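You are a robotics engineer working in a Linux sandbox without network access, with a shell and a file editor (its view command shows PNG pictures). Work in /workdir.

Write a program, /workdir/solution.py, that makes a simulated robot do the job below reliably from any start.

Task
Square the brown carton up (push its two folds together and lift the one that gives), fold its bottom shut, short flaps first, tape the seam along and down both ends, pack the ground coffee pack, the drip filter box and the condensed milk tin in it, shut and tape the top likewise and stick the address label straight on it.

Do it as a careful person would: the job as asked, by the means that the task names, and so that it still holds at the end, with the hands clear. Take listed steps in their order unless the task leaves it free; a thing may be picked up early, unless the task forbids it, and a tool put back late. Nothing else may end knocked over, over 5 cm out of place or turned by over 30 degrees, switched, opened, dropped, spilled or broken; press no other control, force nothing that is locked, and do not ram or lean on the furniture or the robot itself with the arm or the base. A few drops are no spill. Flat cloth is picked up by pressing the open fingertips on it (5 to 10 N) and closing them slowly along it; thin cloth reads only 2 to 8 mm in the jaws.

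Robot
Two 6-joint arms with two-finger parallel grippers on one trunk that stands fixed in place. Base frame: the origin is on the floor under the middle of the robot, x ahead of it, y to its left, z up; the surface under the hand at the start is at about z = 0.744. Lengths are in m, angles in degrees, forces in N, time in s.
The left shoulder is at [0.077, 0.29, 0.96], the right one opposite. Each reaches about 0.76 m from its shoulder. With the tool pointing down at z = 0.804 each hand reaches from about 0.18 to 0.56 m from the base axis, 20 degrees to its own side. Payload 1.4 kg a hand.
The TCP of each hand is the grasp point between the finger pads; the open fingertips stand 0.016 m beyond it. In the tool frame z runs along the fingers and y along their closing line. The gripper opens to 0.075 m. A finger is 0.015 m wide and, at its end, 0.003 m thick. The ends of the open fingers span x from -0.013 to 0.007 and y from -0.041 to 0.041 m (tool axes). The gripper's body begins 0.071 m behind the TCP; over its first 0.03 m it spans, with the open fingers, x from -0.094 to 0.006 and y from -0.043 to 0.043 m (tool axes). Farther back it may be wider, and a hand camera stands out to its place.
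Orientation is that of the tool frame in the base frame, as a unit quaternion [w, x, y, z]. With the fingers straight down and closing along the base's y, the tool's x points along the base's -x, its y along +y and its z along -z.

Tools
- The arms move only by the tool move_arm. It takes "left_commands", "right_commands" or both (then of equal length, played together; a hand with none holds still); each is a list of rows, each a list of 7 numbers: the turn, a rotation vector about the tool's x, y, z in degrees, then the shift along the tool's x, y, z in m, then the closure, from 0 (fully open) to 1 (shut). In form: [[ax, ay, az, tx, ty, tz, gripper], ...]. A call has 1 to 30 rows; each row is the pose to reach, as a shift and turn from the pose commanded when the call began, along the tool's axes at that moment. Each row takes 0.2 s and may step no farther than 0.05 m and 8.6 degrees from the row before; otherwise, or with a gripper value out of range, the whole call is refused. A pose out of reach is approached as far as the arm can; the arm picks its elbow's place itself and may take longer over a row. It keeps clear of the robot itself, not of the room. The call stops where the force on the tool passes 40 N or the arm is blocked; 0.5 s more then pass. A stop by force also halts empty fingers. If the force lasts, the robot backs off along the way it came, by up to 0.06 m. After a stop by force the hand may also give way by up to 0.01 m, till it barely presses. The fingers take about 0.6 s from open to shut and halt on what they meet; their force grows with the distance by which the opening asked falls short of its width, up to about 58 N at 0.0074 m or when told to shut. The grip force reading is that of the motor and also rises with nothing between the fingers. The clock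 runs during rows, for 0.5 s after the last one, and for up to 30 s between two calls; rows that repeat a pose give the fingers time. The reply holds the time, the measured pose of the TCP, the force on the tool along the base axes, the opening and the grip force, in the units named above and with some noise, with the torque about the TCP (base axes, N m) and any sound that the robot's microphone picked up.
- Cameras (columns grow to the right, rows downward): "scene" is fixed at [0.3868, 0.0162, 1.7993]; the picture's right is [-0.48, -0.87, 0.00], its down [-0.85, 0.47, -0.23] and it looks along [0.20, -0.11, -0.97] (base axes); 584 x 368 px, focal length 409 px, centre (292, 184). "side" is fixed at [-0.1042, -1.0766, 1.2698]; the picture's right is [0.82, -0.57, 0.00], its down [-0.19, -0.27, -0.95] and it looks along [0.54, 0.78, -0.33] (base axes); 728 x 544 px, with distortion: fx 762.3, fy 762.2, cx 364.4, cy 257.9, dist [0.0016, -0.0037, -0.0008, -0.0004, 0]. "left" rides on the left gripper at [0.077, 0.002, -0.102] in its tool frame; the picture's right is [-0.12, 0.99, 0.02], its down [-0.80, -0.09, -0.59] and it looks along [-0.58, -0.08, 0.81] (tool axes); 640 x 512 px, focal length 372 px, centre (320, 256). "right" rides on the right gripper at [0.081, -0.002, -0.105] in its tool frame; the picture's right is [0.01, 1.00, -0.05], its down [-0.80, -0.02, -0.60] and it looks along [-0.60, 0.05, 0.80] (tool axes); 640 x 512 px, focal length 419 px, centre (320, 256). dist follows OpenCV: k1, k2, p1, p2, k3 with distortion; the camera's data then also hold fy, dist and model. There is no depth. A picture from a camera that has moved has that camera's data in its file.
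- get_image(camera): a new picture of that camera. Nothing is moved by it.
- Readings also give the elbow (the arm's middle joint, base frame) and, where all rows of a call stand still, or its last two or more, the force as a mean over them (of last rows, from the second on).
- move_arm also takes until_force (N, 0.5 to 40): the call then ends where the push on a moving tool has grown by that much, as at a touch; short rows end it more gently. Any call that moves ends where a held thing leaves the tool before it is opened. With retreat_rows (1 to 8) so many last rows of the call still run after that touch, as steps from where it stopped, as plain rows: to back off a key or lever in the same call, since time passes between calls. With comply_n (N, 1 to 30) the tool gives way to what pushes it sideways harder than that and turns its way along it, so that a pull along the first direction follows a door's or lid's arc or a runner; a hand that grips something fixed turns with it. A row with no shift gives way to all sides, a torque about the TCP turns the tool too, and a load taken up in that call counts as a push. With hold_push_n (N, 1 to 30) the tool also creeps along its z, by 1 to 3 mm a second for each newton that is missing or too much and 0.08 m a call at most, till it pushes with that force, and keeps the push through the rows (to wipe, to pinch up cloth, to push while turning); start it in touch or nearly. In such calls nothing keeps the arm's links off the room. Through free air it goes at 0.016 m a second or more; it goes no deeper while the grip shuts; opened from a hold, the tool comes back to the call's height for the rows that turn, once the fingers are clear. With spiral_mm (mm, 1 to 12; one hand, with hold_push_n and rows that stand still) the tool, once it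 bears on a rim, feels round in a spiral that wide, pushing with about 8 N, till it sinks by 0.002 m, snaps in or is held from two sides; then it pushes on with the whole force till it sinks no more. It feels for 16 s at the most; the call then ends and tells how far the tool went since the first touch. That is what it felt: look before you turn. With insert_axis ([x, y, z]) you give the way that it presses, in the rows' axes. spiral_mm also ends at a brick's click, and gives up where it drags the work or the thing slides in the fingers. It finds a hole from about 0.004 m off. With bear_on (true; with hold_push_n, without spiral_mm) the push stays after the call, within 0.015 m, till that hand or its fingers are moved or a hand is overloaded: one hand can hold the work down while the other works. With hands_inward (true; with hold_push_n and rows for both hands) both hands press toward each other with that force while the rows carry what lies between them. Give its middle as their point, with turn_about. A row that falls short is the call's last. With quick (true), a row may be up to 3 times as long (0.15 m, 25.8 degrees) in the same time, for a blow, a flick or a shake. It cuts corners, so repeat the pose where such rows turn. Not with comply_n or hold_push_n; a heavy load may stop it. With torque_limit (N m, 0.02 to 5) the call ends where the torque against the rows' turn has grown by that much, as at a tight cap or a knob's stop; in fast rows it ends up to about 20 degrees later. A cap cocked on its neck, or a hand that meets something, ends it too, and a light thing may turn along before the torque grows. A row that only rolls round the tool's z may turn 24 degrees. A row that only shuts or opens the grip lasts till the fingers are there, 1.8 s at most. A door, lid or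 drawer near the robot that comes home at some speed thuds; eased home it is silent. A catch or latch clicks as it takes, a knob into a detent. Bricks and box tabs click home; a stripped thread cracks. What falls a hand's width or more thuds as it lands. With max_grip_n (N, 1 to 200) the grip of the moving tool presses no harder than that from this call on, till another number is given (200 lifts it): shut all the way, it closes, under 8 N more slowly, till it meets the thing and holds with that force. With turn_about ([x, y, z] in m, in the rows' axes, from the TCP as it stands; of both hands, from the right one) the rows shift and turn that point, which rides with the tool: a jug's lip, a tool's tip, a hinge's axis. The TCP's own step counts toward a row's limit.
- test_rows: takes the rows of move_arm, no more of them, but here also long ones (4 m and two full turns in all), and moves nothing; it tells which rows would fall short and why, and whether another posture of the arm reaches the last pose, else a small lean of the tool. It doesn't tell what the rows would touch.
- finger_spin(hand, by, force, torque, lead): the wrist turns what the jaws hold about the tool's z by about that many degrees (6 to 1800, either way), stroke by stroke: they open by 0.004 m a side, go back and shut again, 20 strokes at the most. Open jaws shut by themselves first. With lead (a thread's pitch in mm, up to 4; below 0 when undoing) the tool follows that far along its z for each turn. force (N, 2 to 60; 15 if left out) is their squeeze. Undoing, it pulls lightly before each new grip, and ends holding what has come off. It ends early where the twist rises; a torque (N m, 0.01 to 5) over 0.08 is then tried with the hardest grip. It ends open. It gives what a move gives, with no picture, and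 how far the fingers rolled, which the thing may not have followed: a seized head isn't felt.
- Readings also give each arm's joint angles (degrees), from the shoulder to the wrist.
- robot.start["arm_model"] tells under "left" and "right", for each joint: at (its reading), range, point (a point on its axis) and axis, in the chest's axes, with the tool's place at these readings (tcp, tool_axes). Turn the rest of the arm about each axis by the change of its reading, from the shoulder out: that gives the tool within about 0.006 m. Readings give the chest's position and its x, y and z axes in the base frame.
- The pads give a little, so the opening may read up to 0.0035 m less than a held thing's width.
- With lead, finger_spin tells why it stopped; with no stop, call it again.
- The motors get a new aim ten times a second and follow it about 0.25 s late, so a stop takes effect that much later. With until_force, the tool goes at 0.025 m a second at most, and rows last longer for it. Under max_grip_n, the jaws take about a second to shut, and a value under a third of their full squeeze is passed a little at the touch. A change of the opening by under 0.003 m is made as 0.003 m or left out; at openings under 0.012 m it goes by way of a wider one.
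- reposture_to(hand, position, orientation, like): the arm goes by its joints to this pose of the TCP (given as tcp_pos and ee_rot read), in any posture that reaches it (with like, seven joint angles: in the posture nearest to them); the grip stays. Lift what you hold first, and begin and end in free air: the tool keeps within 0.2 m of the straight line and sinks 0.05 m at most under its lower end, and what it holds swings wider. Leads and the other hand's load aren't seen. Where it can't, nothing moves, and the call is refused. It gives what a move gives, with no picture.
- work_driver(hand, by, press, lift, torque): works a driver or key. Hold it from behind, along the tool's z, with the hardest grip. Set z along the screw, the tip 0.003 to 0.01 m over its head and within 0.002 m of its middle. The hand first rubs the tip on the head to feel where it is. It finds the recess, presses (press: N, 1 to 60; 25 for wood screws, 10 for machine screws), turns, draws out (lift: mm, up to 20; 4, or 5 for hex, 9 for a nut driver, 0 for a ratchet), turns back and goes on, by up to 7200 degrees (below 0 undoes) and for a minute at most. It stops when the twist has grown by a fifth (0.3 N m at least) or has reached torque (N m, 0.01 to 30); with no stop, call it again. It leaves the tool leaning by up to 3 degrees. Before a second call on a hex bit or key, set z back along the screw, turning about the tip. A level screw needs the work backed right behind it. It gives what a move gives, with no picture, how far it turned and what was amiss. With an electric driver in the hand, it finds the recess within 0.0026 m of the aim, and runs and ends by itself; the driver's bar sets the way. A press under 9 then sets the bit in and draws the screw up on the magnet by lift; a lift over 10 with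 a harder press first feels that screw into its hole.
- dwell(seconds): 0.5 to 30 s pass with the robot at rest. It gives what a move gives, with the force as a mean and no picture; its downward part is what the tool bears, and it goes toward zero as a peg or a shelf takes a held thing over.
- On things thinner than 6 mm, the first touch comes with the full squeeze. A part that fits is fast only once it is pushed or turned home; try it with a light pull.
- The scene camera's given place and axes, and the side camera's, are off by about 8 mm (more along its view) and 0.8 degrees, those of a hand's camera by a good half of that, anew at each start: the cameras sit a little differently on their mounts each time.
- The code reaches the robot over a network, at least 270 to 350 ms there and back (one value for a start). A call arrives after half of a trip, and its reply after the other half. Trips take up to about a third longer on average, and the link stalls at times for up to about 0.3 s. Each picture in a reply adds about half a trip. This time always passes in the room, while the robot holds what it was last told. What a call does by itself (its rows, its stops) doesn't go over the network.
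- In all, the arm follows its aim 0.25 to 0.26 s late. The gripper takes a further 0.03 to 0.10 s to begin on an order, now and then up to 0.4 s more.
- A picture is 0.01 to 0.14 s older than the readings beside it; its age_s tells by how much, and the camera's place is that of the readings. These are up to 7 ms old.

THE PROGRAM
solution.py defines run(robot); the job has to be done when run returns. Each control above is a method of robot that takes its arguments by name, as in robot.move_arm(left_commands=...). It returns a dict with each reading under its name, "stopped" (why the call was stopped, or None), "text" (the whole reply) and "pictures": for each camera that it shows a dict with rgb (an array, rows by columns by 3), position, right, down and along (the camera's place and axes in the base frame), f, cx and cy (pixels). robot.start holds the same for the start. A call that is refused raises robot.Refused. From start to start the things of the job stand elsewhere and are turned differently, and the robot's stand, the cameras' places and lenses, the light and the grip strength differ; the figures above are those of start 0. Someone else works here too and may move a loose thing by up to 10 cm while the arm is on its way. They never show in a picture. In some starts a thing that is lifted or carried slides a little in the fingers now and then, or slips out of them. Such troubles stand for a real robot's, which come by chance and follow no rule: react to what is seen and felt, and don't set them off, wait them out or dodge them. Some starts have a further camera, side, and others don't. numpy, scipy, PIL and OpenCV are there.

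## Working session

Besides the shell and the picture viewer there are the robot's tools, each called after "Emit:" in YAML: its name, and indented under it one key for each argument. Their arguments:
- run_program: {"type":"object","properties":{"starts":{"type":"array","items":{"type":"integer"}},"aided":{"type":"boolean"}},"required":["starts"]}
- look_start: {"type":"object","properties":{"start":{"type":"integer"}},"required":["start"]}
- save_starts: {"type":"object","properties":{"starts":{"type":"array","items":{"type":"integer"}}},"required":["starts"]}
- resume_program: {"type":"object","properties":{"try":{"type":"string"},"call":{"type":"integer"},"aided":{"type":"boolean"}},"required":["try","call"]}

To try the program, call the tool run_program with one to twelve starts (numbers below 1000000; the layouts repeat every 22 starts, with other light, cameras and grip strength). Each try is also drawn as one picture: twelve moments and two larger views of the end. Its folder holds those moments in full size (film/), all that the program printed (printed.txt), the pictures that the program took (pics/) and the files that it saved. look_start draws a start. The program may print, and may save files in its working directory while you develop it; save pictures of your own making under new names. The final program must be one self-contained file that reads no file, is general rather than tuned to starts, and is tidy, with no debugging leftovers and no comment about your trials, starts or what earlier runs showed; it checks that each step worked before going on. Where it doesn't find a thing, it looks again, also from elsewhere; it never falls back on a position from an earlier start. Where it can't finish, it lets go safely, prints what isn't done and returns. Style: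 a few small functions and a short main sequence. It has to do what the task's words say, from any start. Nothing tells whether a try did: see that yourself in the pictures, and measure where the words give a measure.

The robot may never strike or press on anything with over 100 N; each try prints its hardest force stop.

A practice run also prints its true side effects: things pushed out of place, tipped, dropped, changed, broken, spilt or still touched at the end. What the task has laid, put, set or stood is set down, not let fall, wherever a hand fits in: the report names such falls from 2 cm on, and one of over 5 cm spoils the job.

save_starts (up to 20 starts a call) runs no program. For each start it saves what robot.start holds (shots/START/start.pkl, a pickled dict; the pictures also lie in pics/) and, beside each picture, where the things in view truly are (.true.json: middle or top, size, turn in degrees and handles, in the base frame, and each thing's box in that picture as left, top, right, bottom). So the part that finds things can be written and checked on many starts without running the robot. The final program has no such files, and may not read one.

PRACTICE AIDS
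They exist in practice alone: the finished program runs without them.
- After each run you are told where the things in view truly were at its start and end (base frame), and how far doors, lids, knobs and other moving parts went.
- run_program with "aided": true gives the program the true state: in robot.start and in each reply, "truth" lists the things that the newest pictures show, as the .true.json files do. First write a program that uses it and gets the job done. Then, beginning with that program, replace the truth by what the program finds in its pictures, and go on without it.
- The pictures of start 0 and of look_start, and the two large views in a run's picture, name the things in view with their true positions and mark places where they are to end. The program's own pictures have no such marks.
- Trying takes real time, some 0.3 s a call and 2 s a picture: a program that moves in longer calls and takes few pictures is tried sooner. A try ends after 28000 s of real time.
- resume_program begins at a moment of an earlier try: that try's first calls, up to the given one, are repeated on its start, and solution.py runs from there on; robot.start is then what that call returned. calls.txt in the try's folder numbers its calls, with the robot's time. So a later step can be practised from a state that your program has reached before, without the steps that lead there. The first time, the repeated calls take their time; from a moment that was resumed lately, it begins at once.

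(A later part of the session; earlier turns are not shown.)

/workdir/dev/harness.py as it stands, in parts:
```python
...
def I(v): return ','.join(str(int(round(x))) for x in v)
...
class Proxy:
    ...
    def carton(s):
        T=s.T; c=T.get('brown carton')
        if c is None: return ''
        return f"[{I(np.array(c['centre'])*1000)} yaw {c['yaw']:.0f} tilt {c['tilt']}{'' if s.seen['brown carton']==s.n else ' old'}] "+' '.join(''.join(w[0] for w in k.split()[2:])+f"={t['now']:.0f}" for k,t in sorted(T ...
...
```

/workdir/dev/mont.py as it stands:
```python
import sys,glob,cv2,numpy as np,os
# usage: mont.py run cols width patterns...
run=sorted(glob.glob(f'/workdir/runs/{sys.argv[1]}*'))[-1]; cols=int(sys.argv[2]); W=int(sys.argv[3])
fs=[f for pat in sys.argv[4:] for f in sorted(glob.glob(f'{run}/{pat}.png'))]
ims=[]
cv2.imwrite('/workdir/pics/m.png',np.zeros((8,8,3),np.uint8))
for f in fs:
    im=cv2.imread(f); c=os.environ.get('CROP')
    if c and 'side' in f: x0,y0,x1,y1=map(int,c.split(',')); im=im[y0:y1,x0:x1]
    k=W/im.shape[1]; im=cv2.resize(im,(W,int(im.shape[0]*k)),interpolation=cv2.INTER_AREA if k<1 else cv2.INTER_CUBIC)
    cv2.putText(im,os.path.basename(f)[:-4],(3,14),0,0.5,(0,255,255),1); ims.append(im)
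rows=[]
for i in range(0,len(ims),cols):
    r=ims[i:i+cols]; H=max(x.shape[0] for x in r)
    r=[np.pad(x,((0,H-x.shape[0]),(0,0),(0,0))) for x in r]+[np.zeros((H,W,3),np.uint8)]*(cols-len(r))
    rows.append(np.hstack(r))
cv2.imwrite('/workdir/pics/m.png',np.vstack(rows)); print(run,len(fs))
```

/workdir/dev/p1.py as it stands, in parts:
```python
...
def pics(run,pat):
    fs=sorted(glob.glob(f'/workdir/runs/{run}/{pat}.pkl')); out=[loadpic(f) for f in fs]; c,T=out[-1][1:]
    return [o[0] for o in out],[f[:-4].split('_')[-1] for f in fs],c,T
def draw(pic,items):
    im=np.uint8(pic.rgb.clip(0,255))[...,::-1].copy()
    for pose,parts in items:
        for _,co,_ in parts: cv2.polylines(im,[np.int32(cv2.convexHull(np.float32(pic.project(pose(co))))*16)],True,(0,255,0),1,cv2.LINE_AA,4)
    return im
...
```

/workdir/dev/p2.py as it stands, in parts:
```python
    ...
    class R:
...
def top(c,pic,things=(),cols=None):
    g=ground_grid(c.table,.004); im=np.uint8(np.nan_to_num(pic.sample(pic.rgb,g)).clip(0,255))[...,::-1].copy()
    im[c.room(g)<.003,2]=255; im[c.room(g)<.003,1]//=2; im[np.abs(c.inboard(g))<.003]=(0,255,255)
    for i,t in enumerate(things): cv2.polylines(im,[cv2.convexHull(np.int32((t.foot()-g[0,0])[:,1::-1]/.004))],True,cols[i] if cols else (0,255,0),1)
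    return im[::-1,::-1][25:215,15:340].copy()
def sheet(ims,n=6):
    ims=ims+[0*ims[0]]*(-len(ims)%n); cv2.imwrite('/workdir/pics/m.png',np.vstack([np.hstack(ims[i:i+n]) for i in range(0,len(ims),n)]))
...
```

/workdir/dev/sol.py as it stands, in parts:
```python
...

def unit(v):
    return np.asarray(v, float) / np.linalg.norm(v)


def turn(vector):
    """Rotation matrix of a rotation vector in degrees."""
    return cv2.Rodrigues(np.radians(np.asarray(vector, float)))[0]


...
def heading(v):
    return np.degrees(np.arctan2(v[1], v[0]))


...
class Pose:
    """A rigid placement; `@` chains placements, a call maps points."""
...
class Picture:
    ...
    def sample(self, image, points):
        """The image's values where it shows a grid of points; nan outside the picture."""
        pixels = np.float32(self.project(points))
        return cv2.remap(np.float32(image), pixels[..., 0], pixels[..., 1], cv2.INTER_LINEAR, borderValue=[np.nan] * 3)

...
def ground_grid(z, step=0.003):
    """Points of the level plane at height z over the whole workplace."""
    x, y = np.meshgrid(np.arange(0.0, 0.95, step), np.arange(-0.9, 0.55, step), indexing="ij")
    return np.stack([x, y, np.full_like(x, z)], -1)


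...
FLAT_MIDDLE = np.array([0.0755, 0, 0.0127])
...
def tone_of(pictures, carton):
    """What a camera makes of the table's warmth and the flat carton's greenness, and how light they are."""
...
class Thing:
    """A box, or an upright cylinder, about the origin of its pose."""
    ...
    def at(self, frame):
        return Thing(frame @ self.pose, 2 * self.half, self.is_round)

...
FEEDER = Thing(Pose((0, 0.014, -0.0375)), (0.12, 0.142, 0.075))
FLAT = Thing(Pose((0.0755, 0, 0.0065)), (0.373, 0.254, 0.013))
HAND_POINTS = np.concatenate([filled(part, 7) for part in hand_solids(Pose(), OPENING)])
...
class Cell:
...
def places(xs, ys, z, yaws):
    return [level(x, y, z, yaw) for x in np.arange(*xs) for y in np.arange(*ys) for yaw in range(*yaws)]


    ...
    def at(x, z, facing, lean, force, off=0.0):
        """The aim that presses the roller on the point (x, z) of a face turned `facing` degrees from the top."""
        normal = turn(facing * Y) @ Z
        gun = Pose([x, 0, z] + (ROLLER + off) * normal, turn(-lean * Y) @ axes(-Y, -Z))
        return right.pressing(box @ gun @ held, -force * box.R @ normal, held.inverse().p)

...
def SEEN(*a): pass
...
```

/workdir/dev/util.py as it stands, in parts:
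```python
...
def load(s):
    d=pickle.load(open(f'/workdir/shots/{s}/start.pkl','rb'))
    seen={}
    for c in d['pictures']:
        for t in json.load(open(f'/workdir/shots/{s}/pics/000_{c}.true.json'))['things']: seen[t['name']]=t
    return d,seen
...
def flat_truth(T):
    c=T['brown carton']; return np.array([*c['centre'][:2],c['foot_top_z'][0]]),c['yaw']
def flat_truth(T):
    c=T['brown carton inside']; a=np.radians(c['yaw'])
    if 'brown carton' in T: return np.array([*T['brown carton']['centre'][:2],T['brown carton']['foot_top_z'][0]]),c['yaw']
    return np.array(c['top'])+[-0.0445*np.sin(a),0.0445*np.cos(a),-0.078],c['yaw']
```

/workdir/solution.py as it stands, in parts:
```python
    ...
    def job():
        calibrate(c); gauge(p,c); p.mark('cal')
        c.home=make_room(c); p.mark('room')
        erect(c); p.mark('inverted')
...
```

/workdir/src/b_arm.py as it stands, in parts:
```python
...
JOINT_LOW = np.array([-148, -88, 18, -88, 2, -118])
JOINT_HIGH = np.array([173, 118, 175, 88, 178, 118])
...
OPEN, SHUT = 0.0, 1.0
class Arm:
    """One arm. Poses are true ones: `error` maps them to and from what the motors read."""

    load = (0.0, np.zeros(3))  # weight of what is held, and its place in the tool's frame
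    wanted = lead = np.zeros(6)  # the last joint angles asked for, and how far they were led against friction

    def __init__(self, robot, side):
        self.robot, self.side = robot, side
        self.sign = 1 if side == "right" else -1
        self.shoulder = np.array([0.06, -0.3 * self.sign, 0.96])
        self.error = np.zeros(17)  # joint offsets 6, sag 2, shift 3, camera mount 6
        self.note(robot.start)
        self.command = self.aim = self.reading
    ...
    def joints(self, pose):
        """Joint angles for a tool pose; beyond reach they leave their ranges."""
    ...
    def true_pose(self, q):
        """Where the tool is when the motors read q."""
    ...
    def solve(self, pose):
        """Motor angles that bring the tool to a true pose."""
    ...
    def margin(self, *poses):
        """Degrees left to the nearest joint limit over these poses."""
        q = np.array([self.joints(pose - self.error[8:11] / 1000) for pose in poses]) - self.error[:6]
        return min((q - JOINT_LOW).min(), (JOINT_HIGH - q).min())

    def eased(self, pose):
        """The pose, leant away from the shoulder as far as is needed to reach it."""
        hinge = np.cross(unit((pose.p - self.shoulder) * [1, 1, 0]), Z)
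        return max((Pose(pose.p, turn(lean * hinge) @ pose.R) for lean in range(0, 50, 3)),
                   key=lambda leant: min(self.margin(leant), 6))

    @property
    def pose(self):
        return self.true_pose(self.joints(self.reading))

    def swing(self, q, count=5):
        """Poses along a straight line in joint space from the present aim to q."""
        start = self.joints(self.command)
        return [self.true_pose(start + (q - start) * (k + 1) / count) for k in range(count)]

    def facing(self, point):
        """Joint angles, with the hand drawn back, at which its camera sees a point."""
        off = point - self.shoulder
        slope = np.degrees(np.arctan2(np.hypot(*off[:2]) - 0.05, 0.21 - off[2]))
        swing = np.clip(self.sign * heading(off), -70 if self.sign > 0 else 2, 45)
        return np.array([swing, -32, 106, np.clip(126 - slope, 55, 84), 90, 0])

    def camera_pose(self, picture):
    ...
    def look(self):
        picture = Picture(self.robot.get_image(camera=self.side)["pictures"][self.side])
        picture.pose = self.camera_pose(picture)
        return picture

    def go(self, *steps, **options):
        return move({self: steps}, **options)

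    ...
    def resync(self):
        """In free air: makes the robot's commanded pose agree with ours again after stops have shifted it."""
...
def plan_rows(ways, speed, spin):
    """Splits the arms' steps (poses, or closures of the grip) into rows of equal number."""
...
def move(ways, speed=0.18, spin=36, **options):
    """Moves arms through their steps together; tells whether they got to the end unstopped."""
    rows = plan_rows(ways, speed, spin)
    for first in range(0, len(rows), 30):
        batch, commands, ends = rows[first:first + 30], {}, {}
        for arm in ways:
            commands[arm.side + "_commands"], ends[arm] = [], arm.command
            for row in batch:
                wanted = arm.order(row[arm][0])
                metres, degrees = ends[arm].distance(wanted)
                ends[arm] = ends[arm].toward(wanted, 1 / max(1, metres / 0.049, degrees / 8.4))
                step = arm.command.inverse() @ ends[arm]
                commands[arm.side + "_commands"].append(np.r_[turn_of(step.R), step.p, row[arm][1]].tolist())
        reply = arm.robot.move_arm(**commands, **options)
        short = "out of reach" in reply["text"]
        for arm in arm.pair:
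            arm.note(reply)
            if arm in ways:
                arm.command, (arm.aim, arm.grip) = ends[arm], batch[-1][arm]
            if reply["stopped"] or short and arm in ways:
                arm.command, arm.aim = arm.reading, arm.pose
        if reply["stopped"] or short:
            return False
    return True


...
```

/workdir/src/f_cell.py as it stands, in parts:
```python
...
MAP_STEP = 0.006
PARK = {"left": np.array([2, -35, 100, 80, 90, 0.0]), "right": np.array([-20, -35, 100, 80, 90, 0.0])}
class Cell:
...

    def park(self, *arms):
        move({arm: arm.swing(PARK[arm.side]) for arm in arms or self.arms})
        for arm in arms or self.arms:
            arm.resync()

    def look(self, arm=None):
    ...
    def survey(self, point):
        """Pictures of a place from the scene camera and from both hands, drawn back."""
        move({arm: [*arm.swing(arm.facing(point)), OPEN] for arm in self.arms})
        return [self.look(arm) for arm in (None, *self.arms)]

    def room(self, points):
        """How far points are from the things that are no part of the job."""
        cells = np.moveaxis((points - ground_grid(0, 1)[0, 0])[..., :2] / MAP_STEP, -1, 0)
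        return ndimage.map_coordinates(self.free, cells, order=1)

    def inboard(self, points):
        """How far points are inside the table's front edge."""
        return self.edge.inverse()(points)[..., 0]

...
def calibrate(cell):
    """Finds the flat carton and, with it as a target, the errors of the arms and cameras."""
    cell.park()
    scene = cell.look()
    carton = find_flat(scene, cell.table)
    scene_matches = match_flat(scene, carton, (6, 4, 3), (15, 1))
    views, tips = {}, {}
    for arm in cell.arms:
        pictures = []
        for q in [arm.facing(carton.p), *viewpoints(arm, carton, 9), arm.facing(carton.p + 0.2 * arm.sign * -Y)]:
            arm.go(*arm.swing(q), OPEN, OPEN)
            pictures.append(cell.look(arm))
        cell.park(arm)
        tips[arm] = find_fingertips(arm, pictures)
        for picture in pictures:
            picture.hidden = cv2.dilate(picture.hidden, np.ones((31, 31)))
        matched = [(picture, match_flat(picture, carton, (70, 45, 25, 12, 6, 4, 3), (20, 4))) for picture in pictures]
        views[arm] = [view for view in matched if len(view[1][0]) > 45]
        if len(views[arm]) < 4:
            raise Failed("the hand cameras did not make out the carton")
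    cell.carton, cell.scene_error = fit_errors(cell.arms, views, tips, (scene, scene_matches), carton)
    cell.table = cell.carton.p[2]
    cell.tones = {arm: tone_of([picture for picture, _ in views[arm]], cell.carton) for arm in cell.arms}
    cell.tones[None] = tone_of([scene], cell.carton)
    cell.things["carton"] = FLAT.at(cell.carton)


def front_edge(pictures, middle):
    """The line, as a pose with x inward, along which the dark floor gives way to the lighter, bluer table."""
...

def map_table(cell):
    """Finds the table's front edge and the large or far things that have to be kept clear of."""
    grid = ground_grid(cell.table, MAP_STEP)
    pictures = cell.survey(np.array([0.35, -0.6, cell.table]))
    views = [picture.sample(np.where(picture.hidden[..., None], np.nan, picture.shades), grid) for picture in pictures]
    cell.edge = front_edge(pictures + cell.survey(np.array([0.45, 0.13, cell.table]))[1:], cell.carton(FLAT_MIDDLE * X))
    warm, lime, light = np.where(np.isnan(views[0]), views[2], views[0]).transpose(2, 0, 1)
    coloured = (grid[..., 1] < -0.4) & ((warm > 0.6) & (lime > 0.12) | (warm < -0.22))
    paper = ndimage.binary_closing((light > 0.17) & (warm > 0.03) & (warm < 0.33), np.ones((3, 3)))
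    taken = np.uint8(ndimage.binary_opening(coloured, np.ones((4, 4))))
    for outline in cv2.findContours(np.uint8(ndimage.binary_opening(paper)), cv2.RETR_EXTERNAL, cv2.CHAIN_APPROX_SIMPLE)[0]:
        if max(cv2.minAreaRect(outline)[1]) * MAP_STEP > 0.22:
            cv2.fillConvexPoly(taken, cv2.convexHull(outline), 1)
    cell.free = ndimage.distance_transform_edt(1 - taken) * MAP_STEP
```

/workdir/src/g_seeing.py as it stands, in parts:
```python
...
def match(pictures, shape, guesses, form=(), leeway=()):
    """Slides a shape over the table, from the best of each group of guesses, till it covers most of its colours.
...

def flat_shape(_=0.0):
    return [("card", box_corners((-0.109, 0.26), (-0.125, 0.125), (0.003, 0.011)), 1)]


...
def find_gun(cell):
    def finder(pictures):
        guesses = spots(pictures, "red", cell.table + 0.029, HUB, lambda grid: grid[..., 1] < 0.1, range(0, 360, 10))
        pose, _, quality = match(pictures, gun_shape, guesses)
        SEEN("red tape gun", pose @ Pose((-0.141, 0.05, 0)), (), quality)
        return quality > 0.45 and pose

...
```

```bash
cd /workdir/dev && python3 - <<'E'
from p2 import *
D=pickle.load(open('lay.pkl','rb'))
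for s,(c,T,pic) in D.items():
    f=lambda n:(I([*np.array(T[n]['centre'][:2])*1000,T[n]['yaw']]) if n in T else '-')
    o,y=flat_truth(T)
    print(s,'edge',I([*c.edge.p[:2]*1000,heading(c.edge.R[:,0])]),'leaf',f('leaflet'),I(np.array(T['leaflet']['size'])*1000) if 'leaflet' in T else '','feed',f('label feeder'),'gun',f('red tape gun'),'flat',I([*o[:2]*1000,y]))
sheet([cv2.putText(top(c,pic,c.things.values()),str(s),(3,185),0,0.7,(0,255,0),2) for s,(c,T,pic) in D.items()],4)
E
cat /workdir/runs/061_start2/solution.py 2>/dev/null | tail -12
```

```text
0 edge 329,-195,-6 leaf -  feed 722,-46,-95 gun 541,-551,39 flat 490,-149,-63
1 edge 326,-226,-3 leaf -  feed 703,98,-126 gun 533,-531,18 flat 448,-153,-87
2 edge 288,-136,2 leaf -  feed 619,137,-108 gun 504,-423,40 flat 457,-57,-83
4 edge 245,-181,-2 leaf -  feed 604,123,-92 gun 448,-496,-27 flat 413,-104,-91
5 edge 200,-162,-39 leaf 644,-482,-134 420,193,265 feed 726,-156,-133 gun 196,-513,-16 flat 432,-264,-117
6 edge 239,-117,-3 leaf -  feed 609,142,-93 gun 435,-463,32 flat 434,-53,-111
7 edge 352,-216,-4 leaf -  feed 702,172,-96 gun 651,-477,8 flat 494,-155,-97
8 edge 335,-253,-4 leaf -  feed 630,43,-123 gun 669,-497,-6 flat 494,-217,-44
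9 edge 277,-178,-5 leaf -  feed 654,98,-80 gun 475,-449,-50 flat 434,-158,-31
10 edge 261,-39,3 leaf -  feed 590,279,-87 gun 472,-340,-8 flat 413,36,-72
11 edge 313,-153,-5 leaf 813,-307,-99 420,193,265 feed 705,149,-82 gun 515,-490,-43 flat 456,-176,-5
12 edge 248,-59,-41 leaf 577,-479,-131 420,193,265 feed 676,-44,-117 gun 214,-468,16 flat 471,-158,-129
13 edge 158,-164,-38 leaf -  feed - gun 137,-576,-58 flat 291,-195,-116
14 edge 321,-236,-6 leaf -  feed 736,68,-97 gun 590,-532,-33 flat 474,-182,-99
15 edge 308,-123,-2 leaf -  feed 703,184,-93 gun 493,-404,-35 flat 484,-62,-56
19 edge 312,-74,3 leaf -  feed 657,191,-118 gun 543,-388,-3 flat 451,-59,-13
import sys; sys.path.insert(0,'/workdir/dev')
for m in ('sol','harness','exp','stub'): sys.modules.pop(m,None)
from sol import *
from harness import *
def run(robot):
    p,c=begin(robot); hooks(p,c)
    calibrate(c); gauge(p,c); p.mark('cal'); p.tag='m'
    map_table(c); p.tag='s'
    for f,*a in [(find_gun,),(find_label,)]+[(find_goods,n) for n in GOODS]:
        try: f(c,*a)
        except Failed as e: log('FAILED',e)
    c.park(); p.mark('end')
```

View /workdir/pics/m.png

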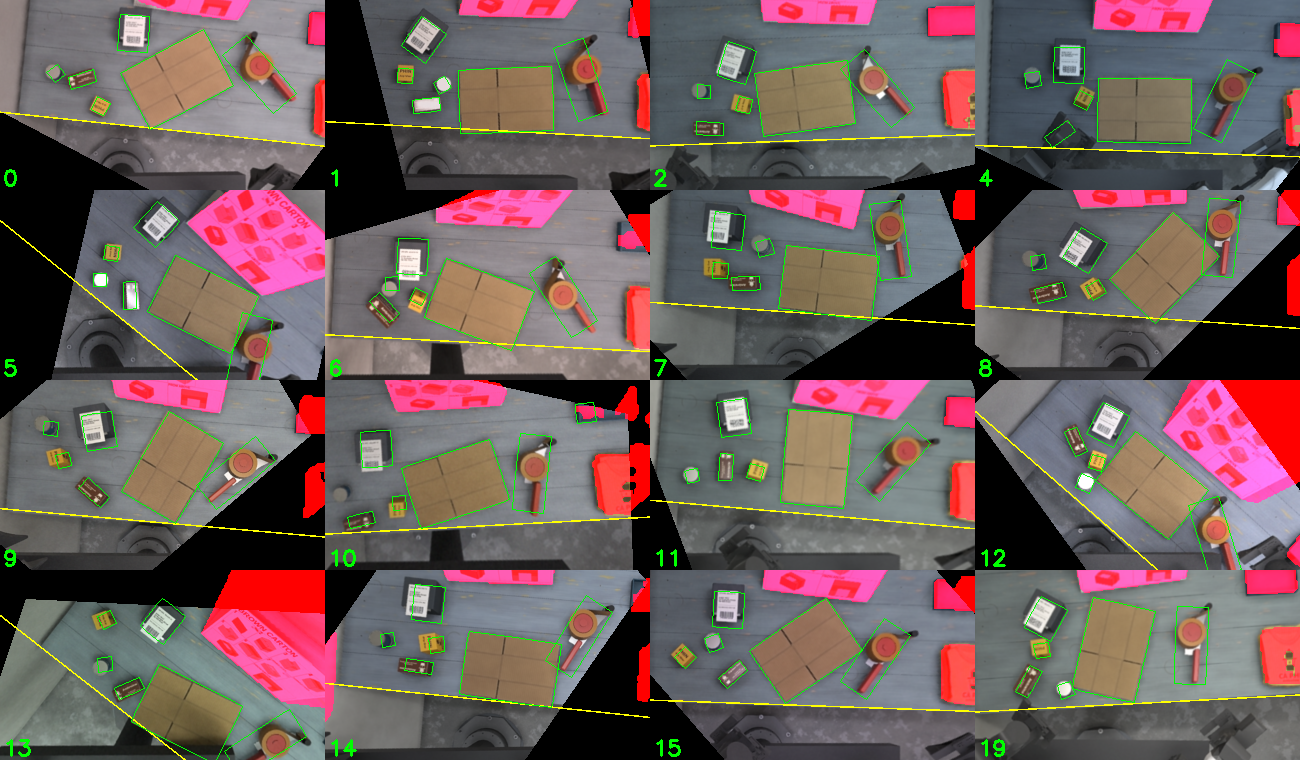

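```bash
cd /workdir && sed -n '/MARK cleared/,$p' runs/062_start41/log.txt | cut -c1-150 | grep -v '^#[0-9]* repos' | head -16; sed -n '/^#104/,/^#124/p' runs/062_start34/log.txt | cut -c1-230
```

```text
MARK cleared 98
#99 l 191,174,1085 d=0,1,0/1 F=1,-1,-2 g=75 | r 197,-219,1071 d=0,0,-1/0 F=-1,0,-2 g=75
  SEEN carton 457,-58 -12 0 q=0.96 err -72,2,-56/1 [451,-59,735 yaw -13 tilt 0] lw=2
#103 l 376,-37,789 d=-7,-1,-1/2 F=1,-1,1 g=0 | r 582,-93,792 d=-3,-2,-1/1 F=0,1,1 g=0
  CLOSE -3,-1 0 q=0.95
#105 l 377,-34,757 d=5,-9,8/3 F=-1,-1,19 g=0 | r 582,-92,761 d=11,5,15/3 F=-1,-1,18 g=0
#106 l 383,-63,757 d=0,-8,10/2 F=-3,5,17 g=0 | r 429,-276,764 d=24,6,10/6 F=4,2,3 g=0
#107 l 395,-70,911 d=3,-6,1/2 F=0,1,-2 g=0 | r 432,-276,914 d=7,3,1/2 F=1,0,-1 g=0
#108 l 192,165,1088 d=2,3,-1/1 F=1,0,0 g=74 | r 201,-239,1073 d=1,-2,2/1 F=1,-1,-2 g=75
  SEEN carton 429,-132 -51 0 q=0.98 err -75,2,-56/1 [425,-133,735 yaw -52 tilt 0] lw=2
#112 l 374,-68,790 d=-6,2,1/2 F=0,0,2 g=0 | r 501,-241,793 d=-6,1,0/1 F=0,0,2 g=0
  CLOSE 1,1 1 q=0.92
#115 l 375,-67,757 d=6,-9,9/3 F=0,1,19 g=0 | r 502,-242,762 d=10,3,11/3 F=-2,0,18 g=0
#116 l 378,-69,757 d=-4,-16,10/4 F=-6,2,17 g=0 | r 436,-274,765 d=27,6,11/7 F=5,0,3 g=0
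#117 l 389,-68,909 d=-2,-4,-1/1 F=1,0,-2 g=0 | r 428,-274,912 d=2,4,0/2 F=0,0,-3 g=0
#118 l 191,163,1088 d=2,2,-1/1 F=0,-1,2 g=75 | r 199,-239,1071 d=0,-2,0/1 F=0,0,-1 g=75
#104 l 506,2,880 d=2,-2,-1/1 F=2,-1,1 g=75
#105 repos l 503,5,880  F=5,-3,0 g=75
#106 l 496,9,814 d=7,-3,9/2 F=-2,3,12 g=75
  CLOSE -2,-3 0 q=0.76
#108 l 500,4,797 d=0,3,4/2 F=4,-2,6 g=75
#109 l 505,1,801 d=4,0,8/1 F=5,-2,10 g=67
#110 l 510,-1,833 d=3,1,-61/3 F=-1,0,-2 g=40 stopped in row 3 (left hand): the held thing left the tool; the commanded pose is now the measured one
#111 l 513,-4,998 d=3,-3,5/1 F=0,-1,-1 g=75
#112 l 211,195,1075 d=-1,1,-1/1 F=1,0,2 g=75 | r 206,-203,1082 d=1,0,1/1 F=0,-2,-2 g=75
  SEEN drip f 519,-7 163 63,57,61 q=0.77 err 0,-1/0 true 56,56,66
#116 l 524,-10,899 d=5,-3,5/1 F=0,1,2 g=75
#117 l 506,6,807 d=6,-5,7/2 F=-3,1,6 g=75
  CLOSE -4,1 1 q=0.78
#119 l 531,-12,796 d=15,-5,12/4 F=-1,3,10 g=75
#120 l 530,-13,796 d=14,-6,12/4 F=0,2,9 g=74
#121 l 503,2,857 d=6,0,2/2 F=1,0,-2 g=65
#122 l 552,116,879 d=-8,-60,-5/6 F=6,-1,1 g=45 stopped in row 7 (left hand): the held thing left the tool; the commanded pose is now the measured one
#123 l 555,115,1045 d=3,-1,6/1 F=-2,0,-2 g=75
#124 l 214,194,1076 d=1,1,-1/1 F=0,1,3 g=75 | r 209,-206,1081 d=1,1,1/1 F=0,2,2 g=75
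```

```bash
cd /workdir/dev && python3 mont.py 062_start34 3 480 '107_*' '118_*' '135_*' ; python3 - <<'E'
from p2 import *
for n in (104,105,106,108,109,117,119,121,134,137):
    c=pickle.loads(pickle.load(open(f'/workdir/runs/062_start34/st/state_{n}.pkl','rb'))['cell']); a=c.left
    print(n,'aim',I(a.aim.p*1000),I(a.aim.R[:,2]*100),I(a.aim.R[:,1]*100),'q',I(a.joints(a.aim)),'wanted',I(a.wanted),'read',I(a.joints(a.reading)),'true-aim',I((a.true_pose(a.wanted).p-a.aim.p)*1000),'pose',I(a.pose.p*1000))
print(a.error, c.things['drip filter box'].pose.p, heading(c.things['drip filter box'].pose.R[:,0]))
E
```

```text
/workdir/runs/062_start34 3
104 aim 508,1,903 9,-6,-99 -94,33,-10 q 29,70,13,91,90,100 wanted 29,69,18,88,91,101 read 29,68,20,86,91,102 true-aim -5,3,-22 pose 506,2,880
105 aim 508,1,903 9,-6,-99 -94,33,-10 q 29,70,13,91,90,100 wanted 29,78,18,88,91,101 read 29,67,22,86,91,102 true-aim -20,11,-99 pose 503,5,880
106 aim 508,1,838 0,0,-100 -94,33,0 q 29,78,11,91,90,100 wanted 29,78,18,88,91,101 read 29,75,21,85,91,102 true-aim -20,11,-34 pose 496,9,814
108 aim 506,-2,793 0,0,-100 -94,33,0 q 29,77,23,80,90,100 wanted 29,68,41,69,91,101 read 29,67,41,71,92,103 true-aim -5,3,-1 pose 500,4,797
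109 aim 506,-2,793 0,0,-100 -94,33,0 q 29,77,23,80,90,100 wanted 29,60,34,78,91,101 read 29,67,41,70,92,102 true-aim 1,0,100 pose 505,1,801
117 aim 522,2,829 -6,-20,-98 -96,29,0 q 25,80,12,86,78,98 wanted 25,80,18,85,79,100 read 25,78,21,82,79,100 true-aim -23,10,-29 pose 506,6,807
119 aim 515,-6,785 -6,-20,-98 -95,31,0 q 26,77,28,73,78,98 wanted 26,73,35,68,79,99 read 26,73,33,67,80,100 true-aim 1,-1,0 pose 531,-12,796
121 aim 515,-6,885 -2,-23,-97 -95,30,-5 q 26,74,12,89,78,98 wanted 5,57,43,77,79,96 read 26,74,16,88,79,100 true-aim 45,181,0 pose 503,2,857
134 aim 427,44,833 0,0,-100 -12,99,0 q 31,54,60,66,90,38 wanted 31,51,63,64,91,40 read 31,52,63,63,92,40 true-aim 0,0,0 pose 428,45,831
137 aim 426,42,788 0,0,-100 -12,99,0 q 32,57,65,59,90,39 wanted 31,50,54,75,91,40 read 31,55,68,56,92,40 true-aim 0,0,100 pose 426,44,786
[ 0.047 -0.393  0.661  0.482 -1.192 -1.488  0.051  0.496  5.492 -5.1    1.165 -1.114 -2.094 -1.414 -0.31  -0.042 -0.488] [0.524 0.03  0.767] 62.476640366266295
```

View /workdir/pics/m.png

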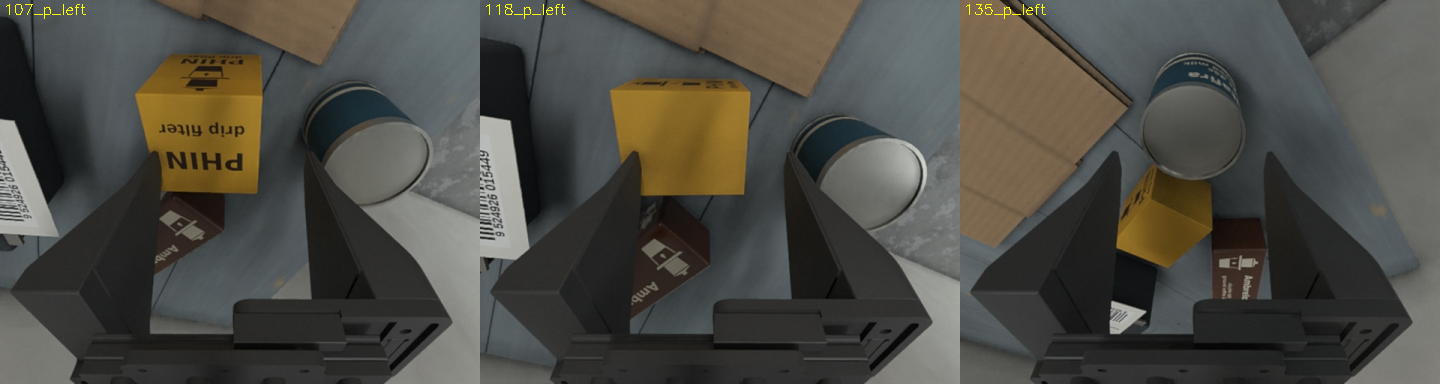

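```bash
cd /workdir
tail -n +5 runs/059_start3/solution.py; tail -n +5 runs/058_start3/solution.py; cut -c1-200 runs/057_start3/log.txt | head -30; cat dev/dry.py dev/stub.py; python3 - <<'E'
import pickle,glob
d=pickle.load(open(sorted(glob.glob('/workdir/runs/059_start3/*.pkl'))[-1],'rb'))
print(list(d['T'].keys())); print(d['T']['address label'])
E
```

```text
from exp import true_box
def run(robot):
    p,c=begin(robot,('058',463)); L,R=c.arms; B=c.carton=true_box(p,c,.105)
    def snap(t,*k):
        p.snap(t,*k); l=p.T['address label']; log('    label',I(B.inverse()(l['centre'])*1000),l['yaw']-heading(B.R[:,0])+90,l['tilt'],I((np.array(l['foot_top_z'])-B.p[2])*1000))
    F=B@level(0,.03,.002,-90)
    def at(a,r=.099,up=0,tilt=27): return F@placing(POINT,np.array([0,.057,up])+turn(-a*X)@Y*-r,turn(-tilt*X)@axes(Y,-X))
    L.go(L.aim+.08*Z); L.fly(at(35,up=.04)); snap('a','side','left','scene')
    L.go(at(35),speed=.03); snap('b')
    L.go(at(25),at(15),speed=.03); snap('b')
    L.go(at(8),at(4),speed=.03); snap('b','side','left'); p.mark('laid')
    S=lambda *a:[R.eased(x) for x in stroke(B,RIGHT_TILT,*a,y=.03)]
    a,b=S((.04,.06),(.04,.004)); R.fly(a,SHUT); R.go(b,R.pressing(b,-5*Z),speed=.04); snap('c'); p.mark('held')
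    L.go(.85,.85,L.aim-.04*B.R[:,0],speed=.03); snap('d','side','left')
    c.park(L)
    R.go(R.pressing(S((-.052,.004))[0],-5*Z),speed=.03); snap('e')
    R.go(*S((-.052,.05))); c.park(R); snap('f'); p.mark('end')
from exp import true_box,true_gun,rep
import stub,sol
def run(robot):
    p,c=begin(robot,('055',432)); L,R=c.arms; stub.install(p,c); sol.SNAP=lambda t:(p.snap(t),log('     ',rep(p,c))); sol.MARK=p.mark
    R.load=(5.6,R.load[1]); B=c.carton; hold=B@placing(POINT,np.array([-0.05,0.055,.002]),axes(turn(-50*Z)@turn(-68*Y)@-Z,-Z))
    rest_of(tape_seam,"SNAP('l')",cell=c,left=L,right=R,box=B,held=c.held,end=.1118,top=.002,hold=hold)
    lay_gun(c,level(.483,-.492,c.table+.029,56)@Pose([.141,-.05,0]),c.held); c.park(R); p.mark('taped')
    L.fly(L.eased(B@Pose([-.23,0,.02],axes(X*.35-Z,-X))),OPEN); p.snap('z','left')
    t=p.T['address label']; F=level(*t['centre'][:2],c.table+.075,t['yaw'])
    P=F@Pose([0,-.056,0],turn(-25*X)@axes(Y,-X))
    L.fly(P@Pose(-.07*Z)+.08*Z,0.5,P@Pose(-.05*Z)); p.snap('a','left','side'); p.mark('pre')
    L.go(P+0.003*Z,SHUT,SHUT,speed=.04); p.snap('b','left','side')
    L.go(L.aim-F.R[:,1]*.03+.01*Z,speed=.03); p.snap('c','left','side')
    L.go(L.aim-F.R[:,1]*.03+.06*Z,speed=.03); p.snap('d','left','side')
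    p.mark('end')
#433 r 273,-6,972 d=0,-2,2/1 F=0,0,-1 g=22
   m [487,-196,801 yaw -56 tilt 90] btf=90 ftf=89 ltf=90 rtf=90
      roller -137,-2,-23 axis 0,-57,0 lean 53 gun err -7,-2,5
#435 r 285,-24,971 d=-2,15,2/7 F=-6,5,0 g=22 heard: rip
   m [487,-196,801 yaw -56 tilt 90] btf=90 ftf=89 ltf=90 rtf=90
      roller -114,-3,-22 axis -1,-57,0 lean 54 gun err -10,-2,4
#437 r 285,-23,933 d=-2,17,6/7 F=-5,5,0 g=22 heard: rip, snap, rip
   n [487,-196,801 yaw -56 tilt 90] btf=90 ftf=89 ltf=90 rtf=90
      roller -115,0,-60 axis 0,-57,0 lean 54 gun err -9,-2,4
MARK down 438
#439 r 292,-32,958 d=2,-1,5/1 F=1,4,-5 g=22
   n [487,-196,801 yaw -56 tilt 90] btf=90 ftf=89 ltf=90 rtf=90
      roller -140,3,-64 axis 0,-57,-1 lean 41 gun err -9,-4,2
#441 r 268,2,957 d=0,0,4/1 F=1,-4,-4 g=22
#442 r 252,28,957 d=0,1,3/1 F=0,-3,-4 g=22 heard: snap
#443 r 235,52,956 d=1,0,3/1 F=2,-4,-4 g=22
   o [487,-196,801 yaw -56 tilt 90] btf=90 ftf=89 ltf=90 rtf=90
      roller -242,2,-66 axis 0,-57,0 lean 41 gun err -5,-4,4
#445 l 492,-124,899 d=3,0,4/1 F=-7,4,1 g=0
#446 l 241,294,1088 d=0,0,-1/0 F=0,-1,2 g=0
#447 r 475,-307,1143 d=1,-5,8/3 F=-2,1,-8 g=22
#448 l 296,-48,870 d=0,0,0/0 F=-2,4,0 g=75
   z [487,-196,801 yaw -56 tilt 90] btf=90 ftf=89 ltf=90 rtf=90
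MARK end 449
"""runs solution.py against an ideal arm; reports reach problems"""
import sys,os,runpy,numpy as np
os.makedirs('/tmp/dry',exist_ok=True); os.chdir('/tmp/dry'); open('log.txt','w')
g=runpy.run_path('/workdir/solution.py'); import harness,sol
from sol import *
P=[]; ob=harness.begin
def begin(r,state=None):
    p,c=ob(r,state); P.append(p); p.dry=True; return p,c
g['run'].__globals__['begin']=begin
class Fake:
    start={}
    class Refused(Exception): pass
    def get_image(s,camera): raise s.Refused()
    def reposture_to(s,**k): return s.move_arm()
    def dwell(s,**k): return s.move_arm()
    def move_arm(s,**kw):
        r=dict(stopped=None,text='')
        from exp import balls,gapb
        A=P[0].cell.arms; n=max([len(kw.get(a.side+'_commands',[])) for a in A])
        if n:
            Bs=[[balls(a,a.command@Pose(x[3:6],turn(x[:3]))) for x in kw.get(a.side+'_commands',[[0]*7]*n)] for a in A]
            g=[gapb(x,y) for x,y in zip(*Bs)]
            if min(g)<0.01: print('ARMS call',P[0].n,'row',np.argmin(g),'of',n,round(min(g)*1000))
            for a,B in zip(A,Bs):
                g=[min(TRUNK.distance(b[None,:3])-b[3] for b in x[8:]) for x in B]
                if min(g)<0.025: print('TRUNK call',P[0].n,a.side,'row',np.argmin(g),'of',n,round(min(g)*1000))
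        for a in P[0].cell.arms:
            rows=kw.get(a.side+'_commands')
            if rows:
                Q=np.array([a.joints(a.command@Pose(x[3:6],turn(x[:3]))) for x in rows]); m=np.minimum(Q-JOINT_LOW,JOINT_HIGH-Q)
                if m.min()<0.5: print('LIMIT call',P[0].n,a.side,'rows',np.where(m.min(1)<.5)[0][[0,-1]],'of',len(rows),'joint',np.where(m.min(0)<.5)[0])
                low=min(np.concatenate(hand_solids(a.true_pose(q),0.075*(1-x[6]))[2:])[:,2].min() for q,x in zip(Q,rows))-P[0].cell.table
                if low<0.005: print('LOW call',P[0].n,a.side,round(low,3))
            t=a.command@Pose(rows[-1][3:6],turn(rows[-1][:3])) if rows else a.command
            x=Rotation.from_matrix(t.R).as_quat()
            r.update({a.side+'_tcp_pos':t.p,a.side+'_ee_rot':[x[3],*x[:3]],a.side+'_wrist_force':[0,0,0],a.side+'_finger_gap':0.075*(1-rows[-1][6]) if rows else a.gap})
        return r
g['run'](Fake()); print('dry ok',P[0].n)
"""dev only: perception from truth"""
import sol; from sol import *; from exp import true_box; from harness import log,I
def install(p,c):
    def tt(n): t=p.T[n]; return Thing(level(*t['centre'][:2],c.table+t['size'][2]/2,t['yaw']),t['size'],'tin' in n)
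    def find_thing(cell,name):
        p.snap('f','scene','side'); cell.carton=true_box(p,c,0.105); log(name,p.T[name]['centre'],p.T[name]['yaw']); return tt(name)
    def obstacles(s,name):
        t=p.T['address label']
        return [tt(n) for n in PACKING if n!=name]+[TRUNK,Thing(level(*t['centre'][:2],c.table+.04,t['yaw']),(.13,.16,.08)),Thing(c.carton,(.224,.154,.152)),Thing(Pose((0,0,c.table-1.012)),(9,9,2))]
    sol.find_thing=find_thing; sol.Cell.obstacles=obstacles; sol.Cell.inside=lambda s,P:P[:,0].min()-0.28
['brown carton', 'ground coffee pack', 'brown carton inside', 'drip filter box', 'condensed milk tin', 'address label', 'brown carton left bottom flap', 'brown carton front bottom flap', 'brown carton left wall', 'brown carton left top flap', 'brown carton back bottom flap', 'brown carton front top flap', 'brown carton back wall', 'brown carton right bottom flap', 'brown carton right wall', 'brown carton back top flap', 'label feeder', 'brown carton right top flap', 'red tape gun', 'folded yellow t-shirt', 'leaflet', 'blue tray']
{'name': 'address label', 'centre': [0.418, -0.159, 0.856], 'size': [0.076, 0.114, 0.0], 'yaw': -144.0, 'tilt': 1, 'foot_top_z': [0.854, 0.858]}
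```

```bash
cd /workdir && python3 - <<'E'
import cv2,numpy as np,glob
a=cv2.imread('runs/062_start34/201_r_side.png')[160:380,420:630]
fs=['runs/062_start34/054_p_right.png']
b=cv2.imread(fs[0])
cv2.imwrite('pics/m.png',np.hstack([cv2.resize(a,(700,733),interpolation=cv2.INTER_CUBIC),cv2.resize(b,(916,733),interpolation=cv2.INTER_CUBIC)]))
E
```

```text
(no output)
```

View /workdir/pics/m.png

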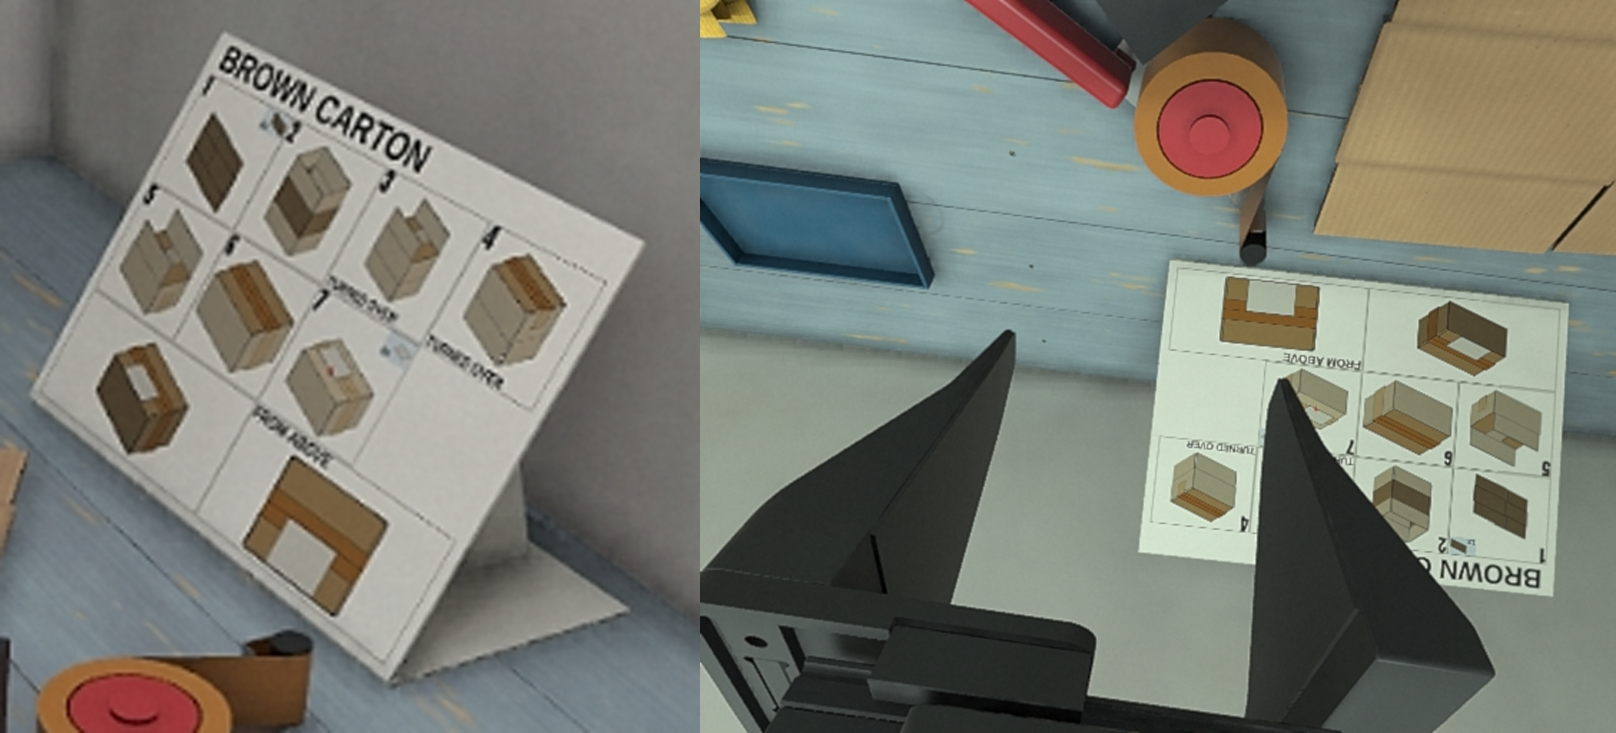

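```bash
cd /workdir && cp -r src /tmp/src_ctx7 && python3 - <<'E'
import re
def sub(f,a,b,n=1):
    s=open('src/'+f).read(); assert a in s,(f,a); open('src/'+f,'w').write(s.replace(a,b) if n==0 else s.replace(a,b,n))
def cut(f,a,b,new):
    s=open('src/'+f).read(); i=s.index(a); j=s.index(b,i) if b else len(s); open('src/'+f,'w').write(s[:i]+new+s[j:])
open('dev/ed.py','w').write('''def sub(f,a,b,n=1):
    f='/workdir/src/'+f; s=open(f).read(); assert a in s,(f,a); open(f,'w').write(s.replace(a,b) if n==0 else s.replace(a,b,n))
def cut(f,a,b,new):
    f='/workdir/src/'+f; s=open(f).read(); i=s.index(a); j=s.index(b,i) if b else len(s); open(f,'w').write(s[:i]+new+s[j:])
''')
sub('a_geometry.py','''def unit(v):''','''class Stopped(Failed):
    """A move or a grip did not go as planned; the step may be tried again."""


def expect(condition, trouble):
    if not condition:
        raise Stopped(trouble)


def unit(v):''')
sub('b_arm.py','''    wanted = lead''','''    origin = None  # where it took what it holds
    busy = False  # whether it holds the carton shut
    wanted = lead''')
sub('b_arm.py','''"""Degrees left to the nearest joint limit over these poses."""''','''"""Degrees left, over these poses, to the nearest joint limit or to a stretched elbow."""''')
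sub('b_arm.py','''return min((q - JOINT_LOW).min(), (JOINT_HIGH - q).min())

    def eased''','''return min((q - JOINT_LOW).min(), (JOINT_HIGH - q).min(), q[:, 2].min() - 28)

    def eased''')
sub('b_arm.py','''"""Moves arms through their steps together; tells whether they got to the end unstopped."""
    rows = plan_rows(ways, speed, spin)''','''"""Moves arms through their steps together; returns what the robot told of it."""
    rows, told = plan_rows(ways, speed, spin), ""''')
cut('b_arm.py','''        if reply["stopped"] or short:
            return False''',None,'''            if arm in ways and "left the tool" in reply["text"]:
                arm.origin, arm.load = None, Arm.load
        expect(not reply["stopped"] and not short, reply["stopped"] or "a pose was out of reach")
        told += reply["text"]
    return told


def fly(ways, **options):
    """Like move, but each arm goes to its first pose, in free air, by the shortest way of its joints."""
    move({arm: [*arm.swing(arm.solve(steps[0]))[:-1], *steps] for arm, steps in ways.items()}, **options)
    for arm in ways:
        arm.resync()


''')
sub('e_things.py','''FLAT = Thing(''','''LEAFLET = Thing(Pose((0.067, 0, 0.132), turn(27 * Y)), (0.03, 0.45, 0.33))
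FLAT = Thing(''')
sub('f_cell.py','''    def park(self, *arms):
        move({arm: arm.swing(PARK[arm.side]) for arm in arms or self.arms})
        for arm in arms or self.arms:
            arm.resync()
''','''    @property
    def idle(self):
        return [arm for arm in self.arms if not arm.busy]

    def park(self, *arms):
        move({arm: arm.swing(PARK[arm.side]) for arm in arms or self.arms})
        for arm in arms or self.arms:
            arm.resync()
''')
sub('f_cell.py','''from both hands, drawn back."""
        move({arm: [*arm.swing(arm.facing(point)), OPEN] for arm in self.arms})
        return [self.look(arm) for arm in (None, *self.arms)]''','''from the idle hands, drawn back."""
        move({arm: [*arm.swing(arm.facing(point)), OPEN] for arm in self.idle})
        return [self.look(arm) for arm in (None, *self.idle)]''')
sub('f_cell.py','''            arm.go(*arm.swing(q), OPEN, OPEN)
''','''            with suppress(Stopped):
                arm.go(*arm.swing(q), OPEN, OPEN)
''')
sub('f_cell.py','"""How far points are from the things that are no part of the job."""','"""How far points are from the loose things that are no part of the job."""')
cut('f_cell.py','def map_table',None,'''def map_table(cell):
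    """Finds the table's front edge, the standing leaflet and the loose things that have to be kept clear of."""
    grid = ground_grid(cell.table, MAP_STEP)
    pictures = cell.survey(np.array([0.35, -0.6, cell.table])) + cell.survey(np.array([0.45, 0.13, cell.table]))[1:]
    views = [picture.sample(np.where(picture.hidden[..., None], np.nan, picture.shades), grid) for picture in pictures]
    warm, lime, _ = np.where(np.isnan(views[0]), views[2], views[0]).transpose(2, 0, 1)
    coloured = (grid[..., 1] < -0.4) & ((warm > 0.6) & (lime > 0.12) | (warm < -0.22))
    cell.free = ndimage.distance_transform_edt(~ndimage.binary_opening(coloured, np.ones((4, 4)))) * MAP_STEP
    cell.edge = front_edge(pictures, cell.carton(FLAT_MIDDLE * X))
    leaflet, _, quality = match(pictures, leaflet_shape, [[cell.edge @ place for place in places((0.3, 0.55, 0.05), (-0.4, 0.4, 0.05), 0, (0, 1))]])
    SEEN("leaflet", leaflet @ Pose(0.0965 * X), (), quality)
    if quality > 0.2:
        cell.things["leaflet"] = LEAFLET.at(leaflet)


''')
sub('g_seeing.py','def flat_shape','''def leaflet_shape():
    return [("white", np.array([(x, y, z) for x, z in ((0, 0), (0.134, 0.265)) for y in (-0.21, 0.21)]), 1)]


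def flat_shape''')
E
dev/b.sh; cd dev; cat > p5.py <<'E'
from p2 import *
import sol
ims=[]
for s in (2,4,6,7,8,9,10,11,12,14,15,19,5,13):
    run=sorted(glob.glob(f'/workdir/runs/06[01]_start{s}'))[-1].split('/')[-1]
    P,cams,c,T=pics(run,'*_[ms]_*')
    if s in (5,13):
        c.things={}; tone={k:tone_of([p for p,n in zip(P,cams) if n==k],c.carton) for k in cams}
        for p,n in zip(P,cams): p.shades-=tone[n]
        P=[P[0],P[3],P[4]]+P[:3]
    c.survey=lambda p:P[3:6] if p[1]>-.2 else P[:3]
    def seen(n,pose,f,q): print(s,I(pose.p[:2]*1000),I([heading(pose.R[:,0])-90]),round(q,2),'in',I([c.inboard(pose.p)*1000]),T.get('leaflet',{}).get('centre'),T.get('leaflet',{}).get('yaw')); ims.append(cv2.resize(draw(P[0],[(pose@Pose(-.0965*X),leaflet_shape())]),(300,190)))
    sol.SEEN=seen; map_table(c)
sheet(ims,5)
E
sed -i 's/^ims=\[\]/ims=[]; sol.Cell.tones={}/' p5.py; python3 p5.py
```

```text
2 865,-179 -92 0.57 in 576 None None
4 833,-195 -92 0.51 in 588 None None
6 822,-174 -93 0.49 in 585 None None
7 853,-149 -104 0.51 in 496 None None
8 896,-145 -87 0.36 in 552 None None
9 857,-198 -98 0.49 in 580 None None
10 849,-1 -86 0.4 in 589 None None
11 835,-307 -100 0.46 in 534 [0.813, -0.307, 0.865] -99.0
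12 476,-606 -132 0.62 in 531 [0.577, -0.479, 0.87] -131.0
14 910,-221 -92 0.54 in 584 None None
15 855,-181 -98 0.56 in 549 None None
19 898,-128 -84 0.49 in 583 None None
5 652,-479 -134 0.61 in 550 [0.644, -0.482, 0.88] -134.0
13 540,-540 -130 0.45 in 533 None None
```

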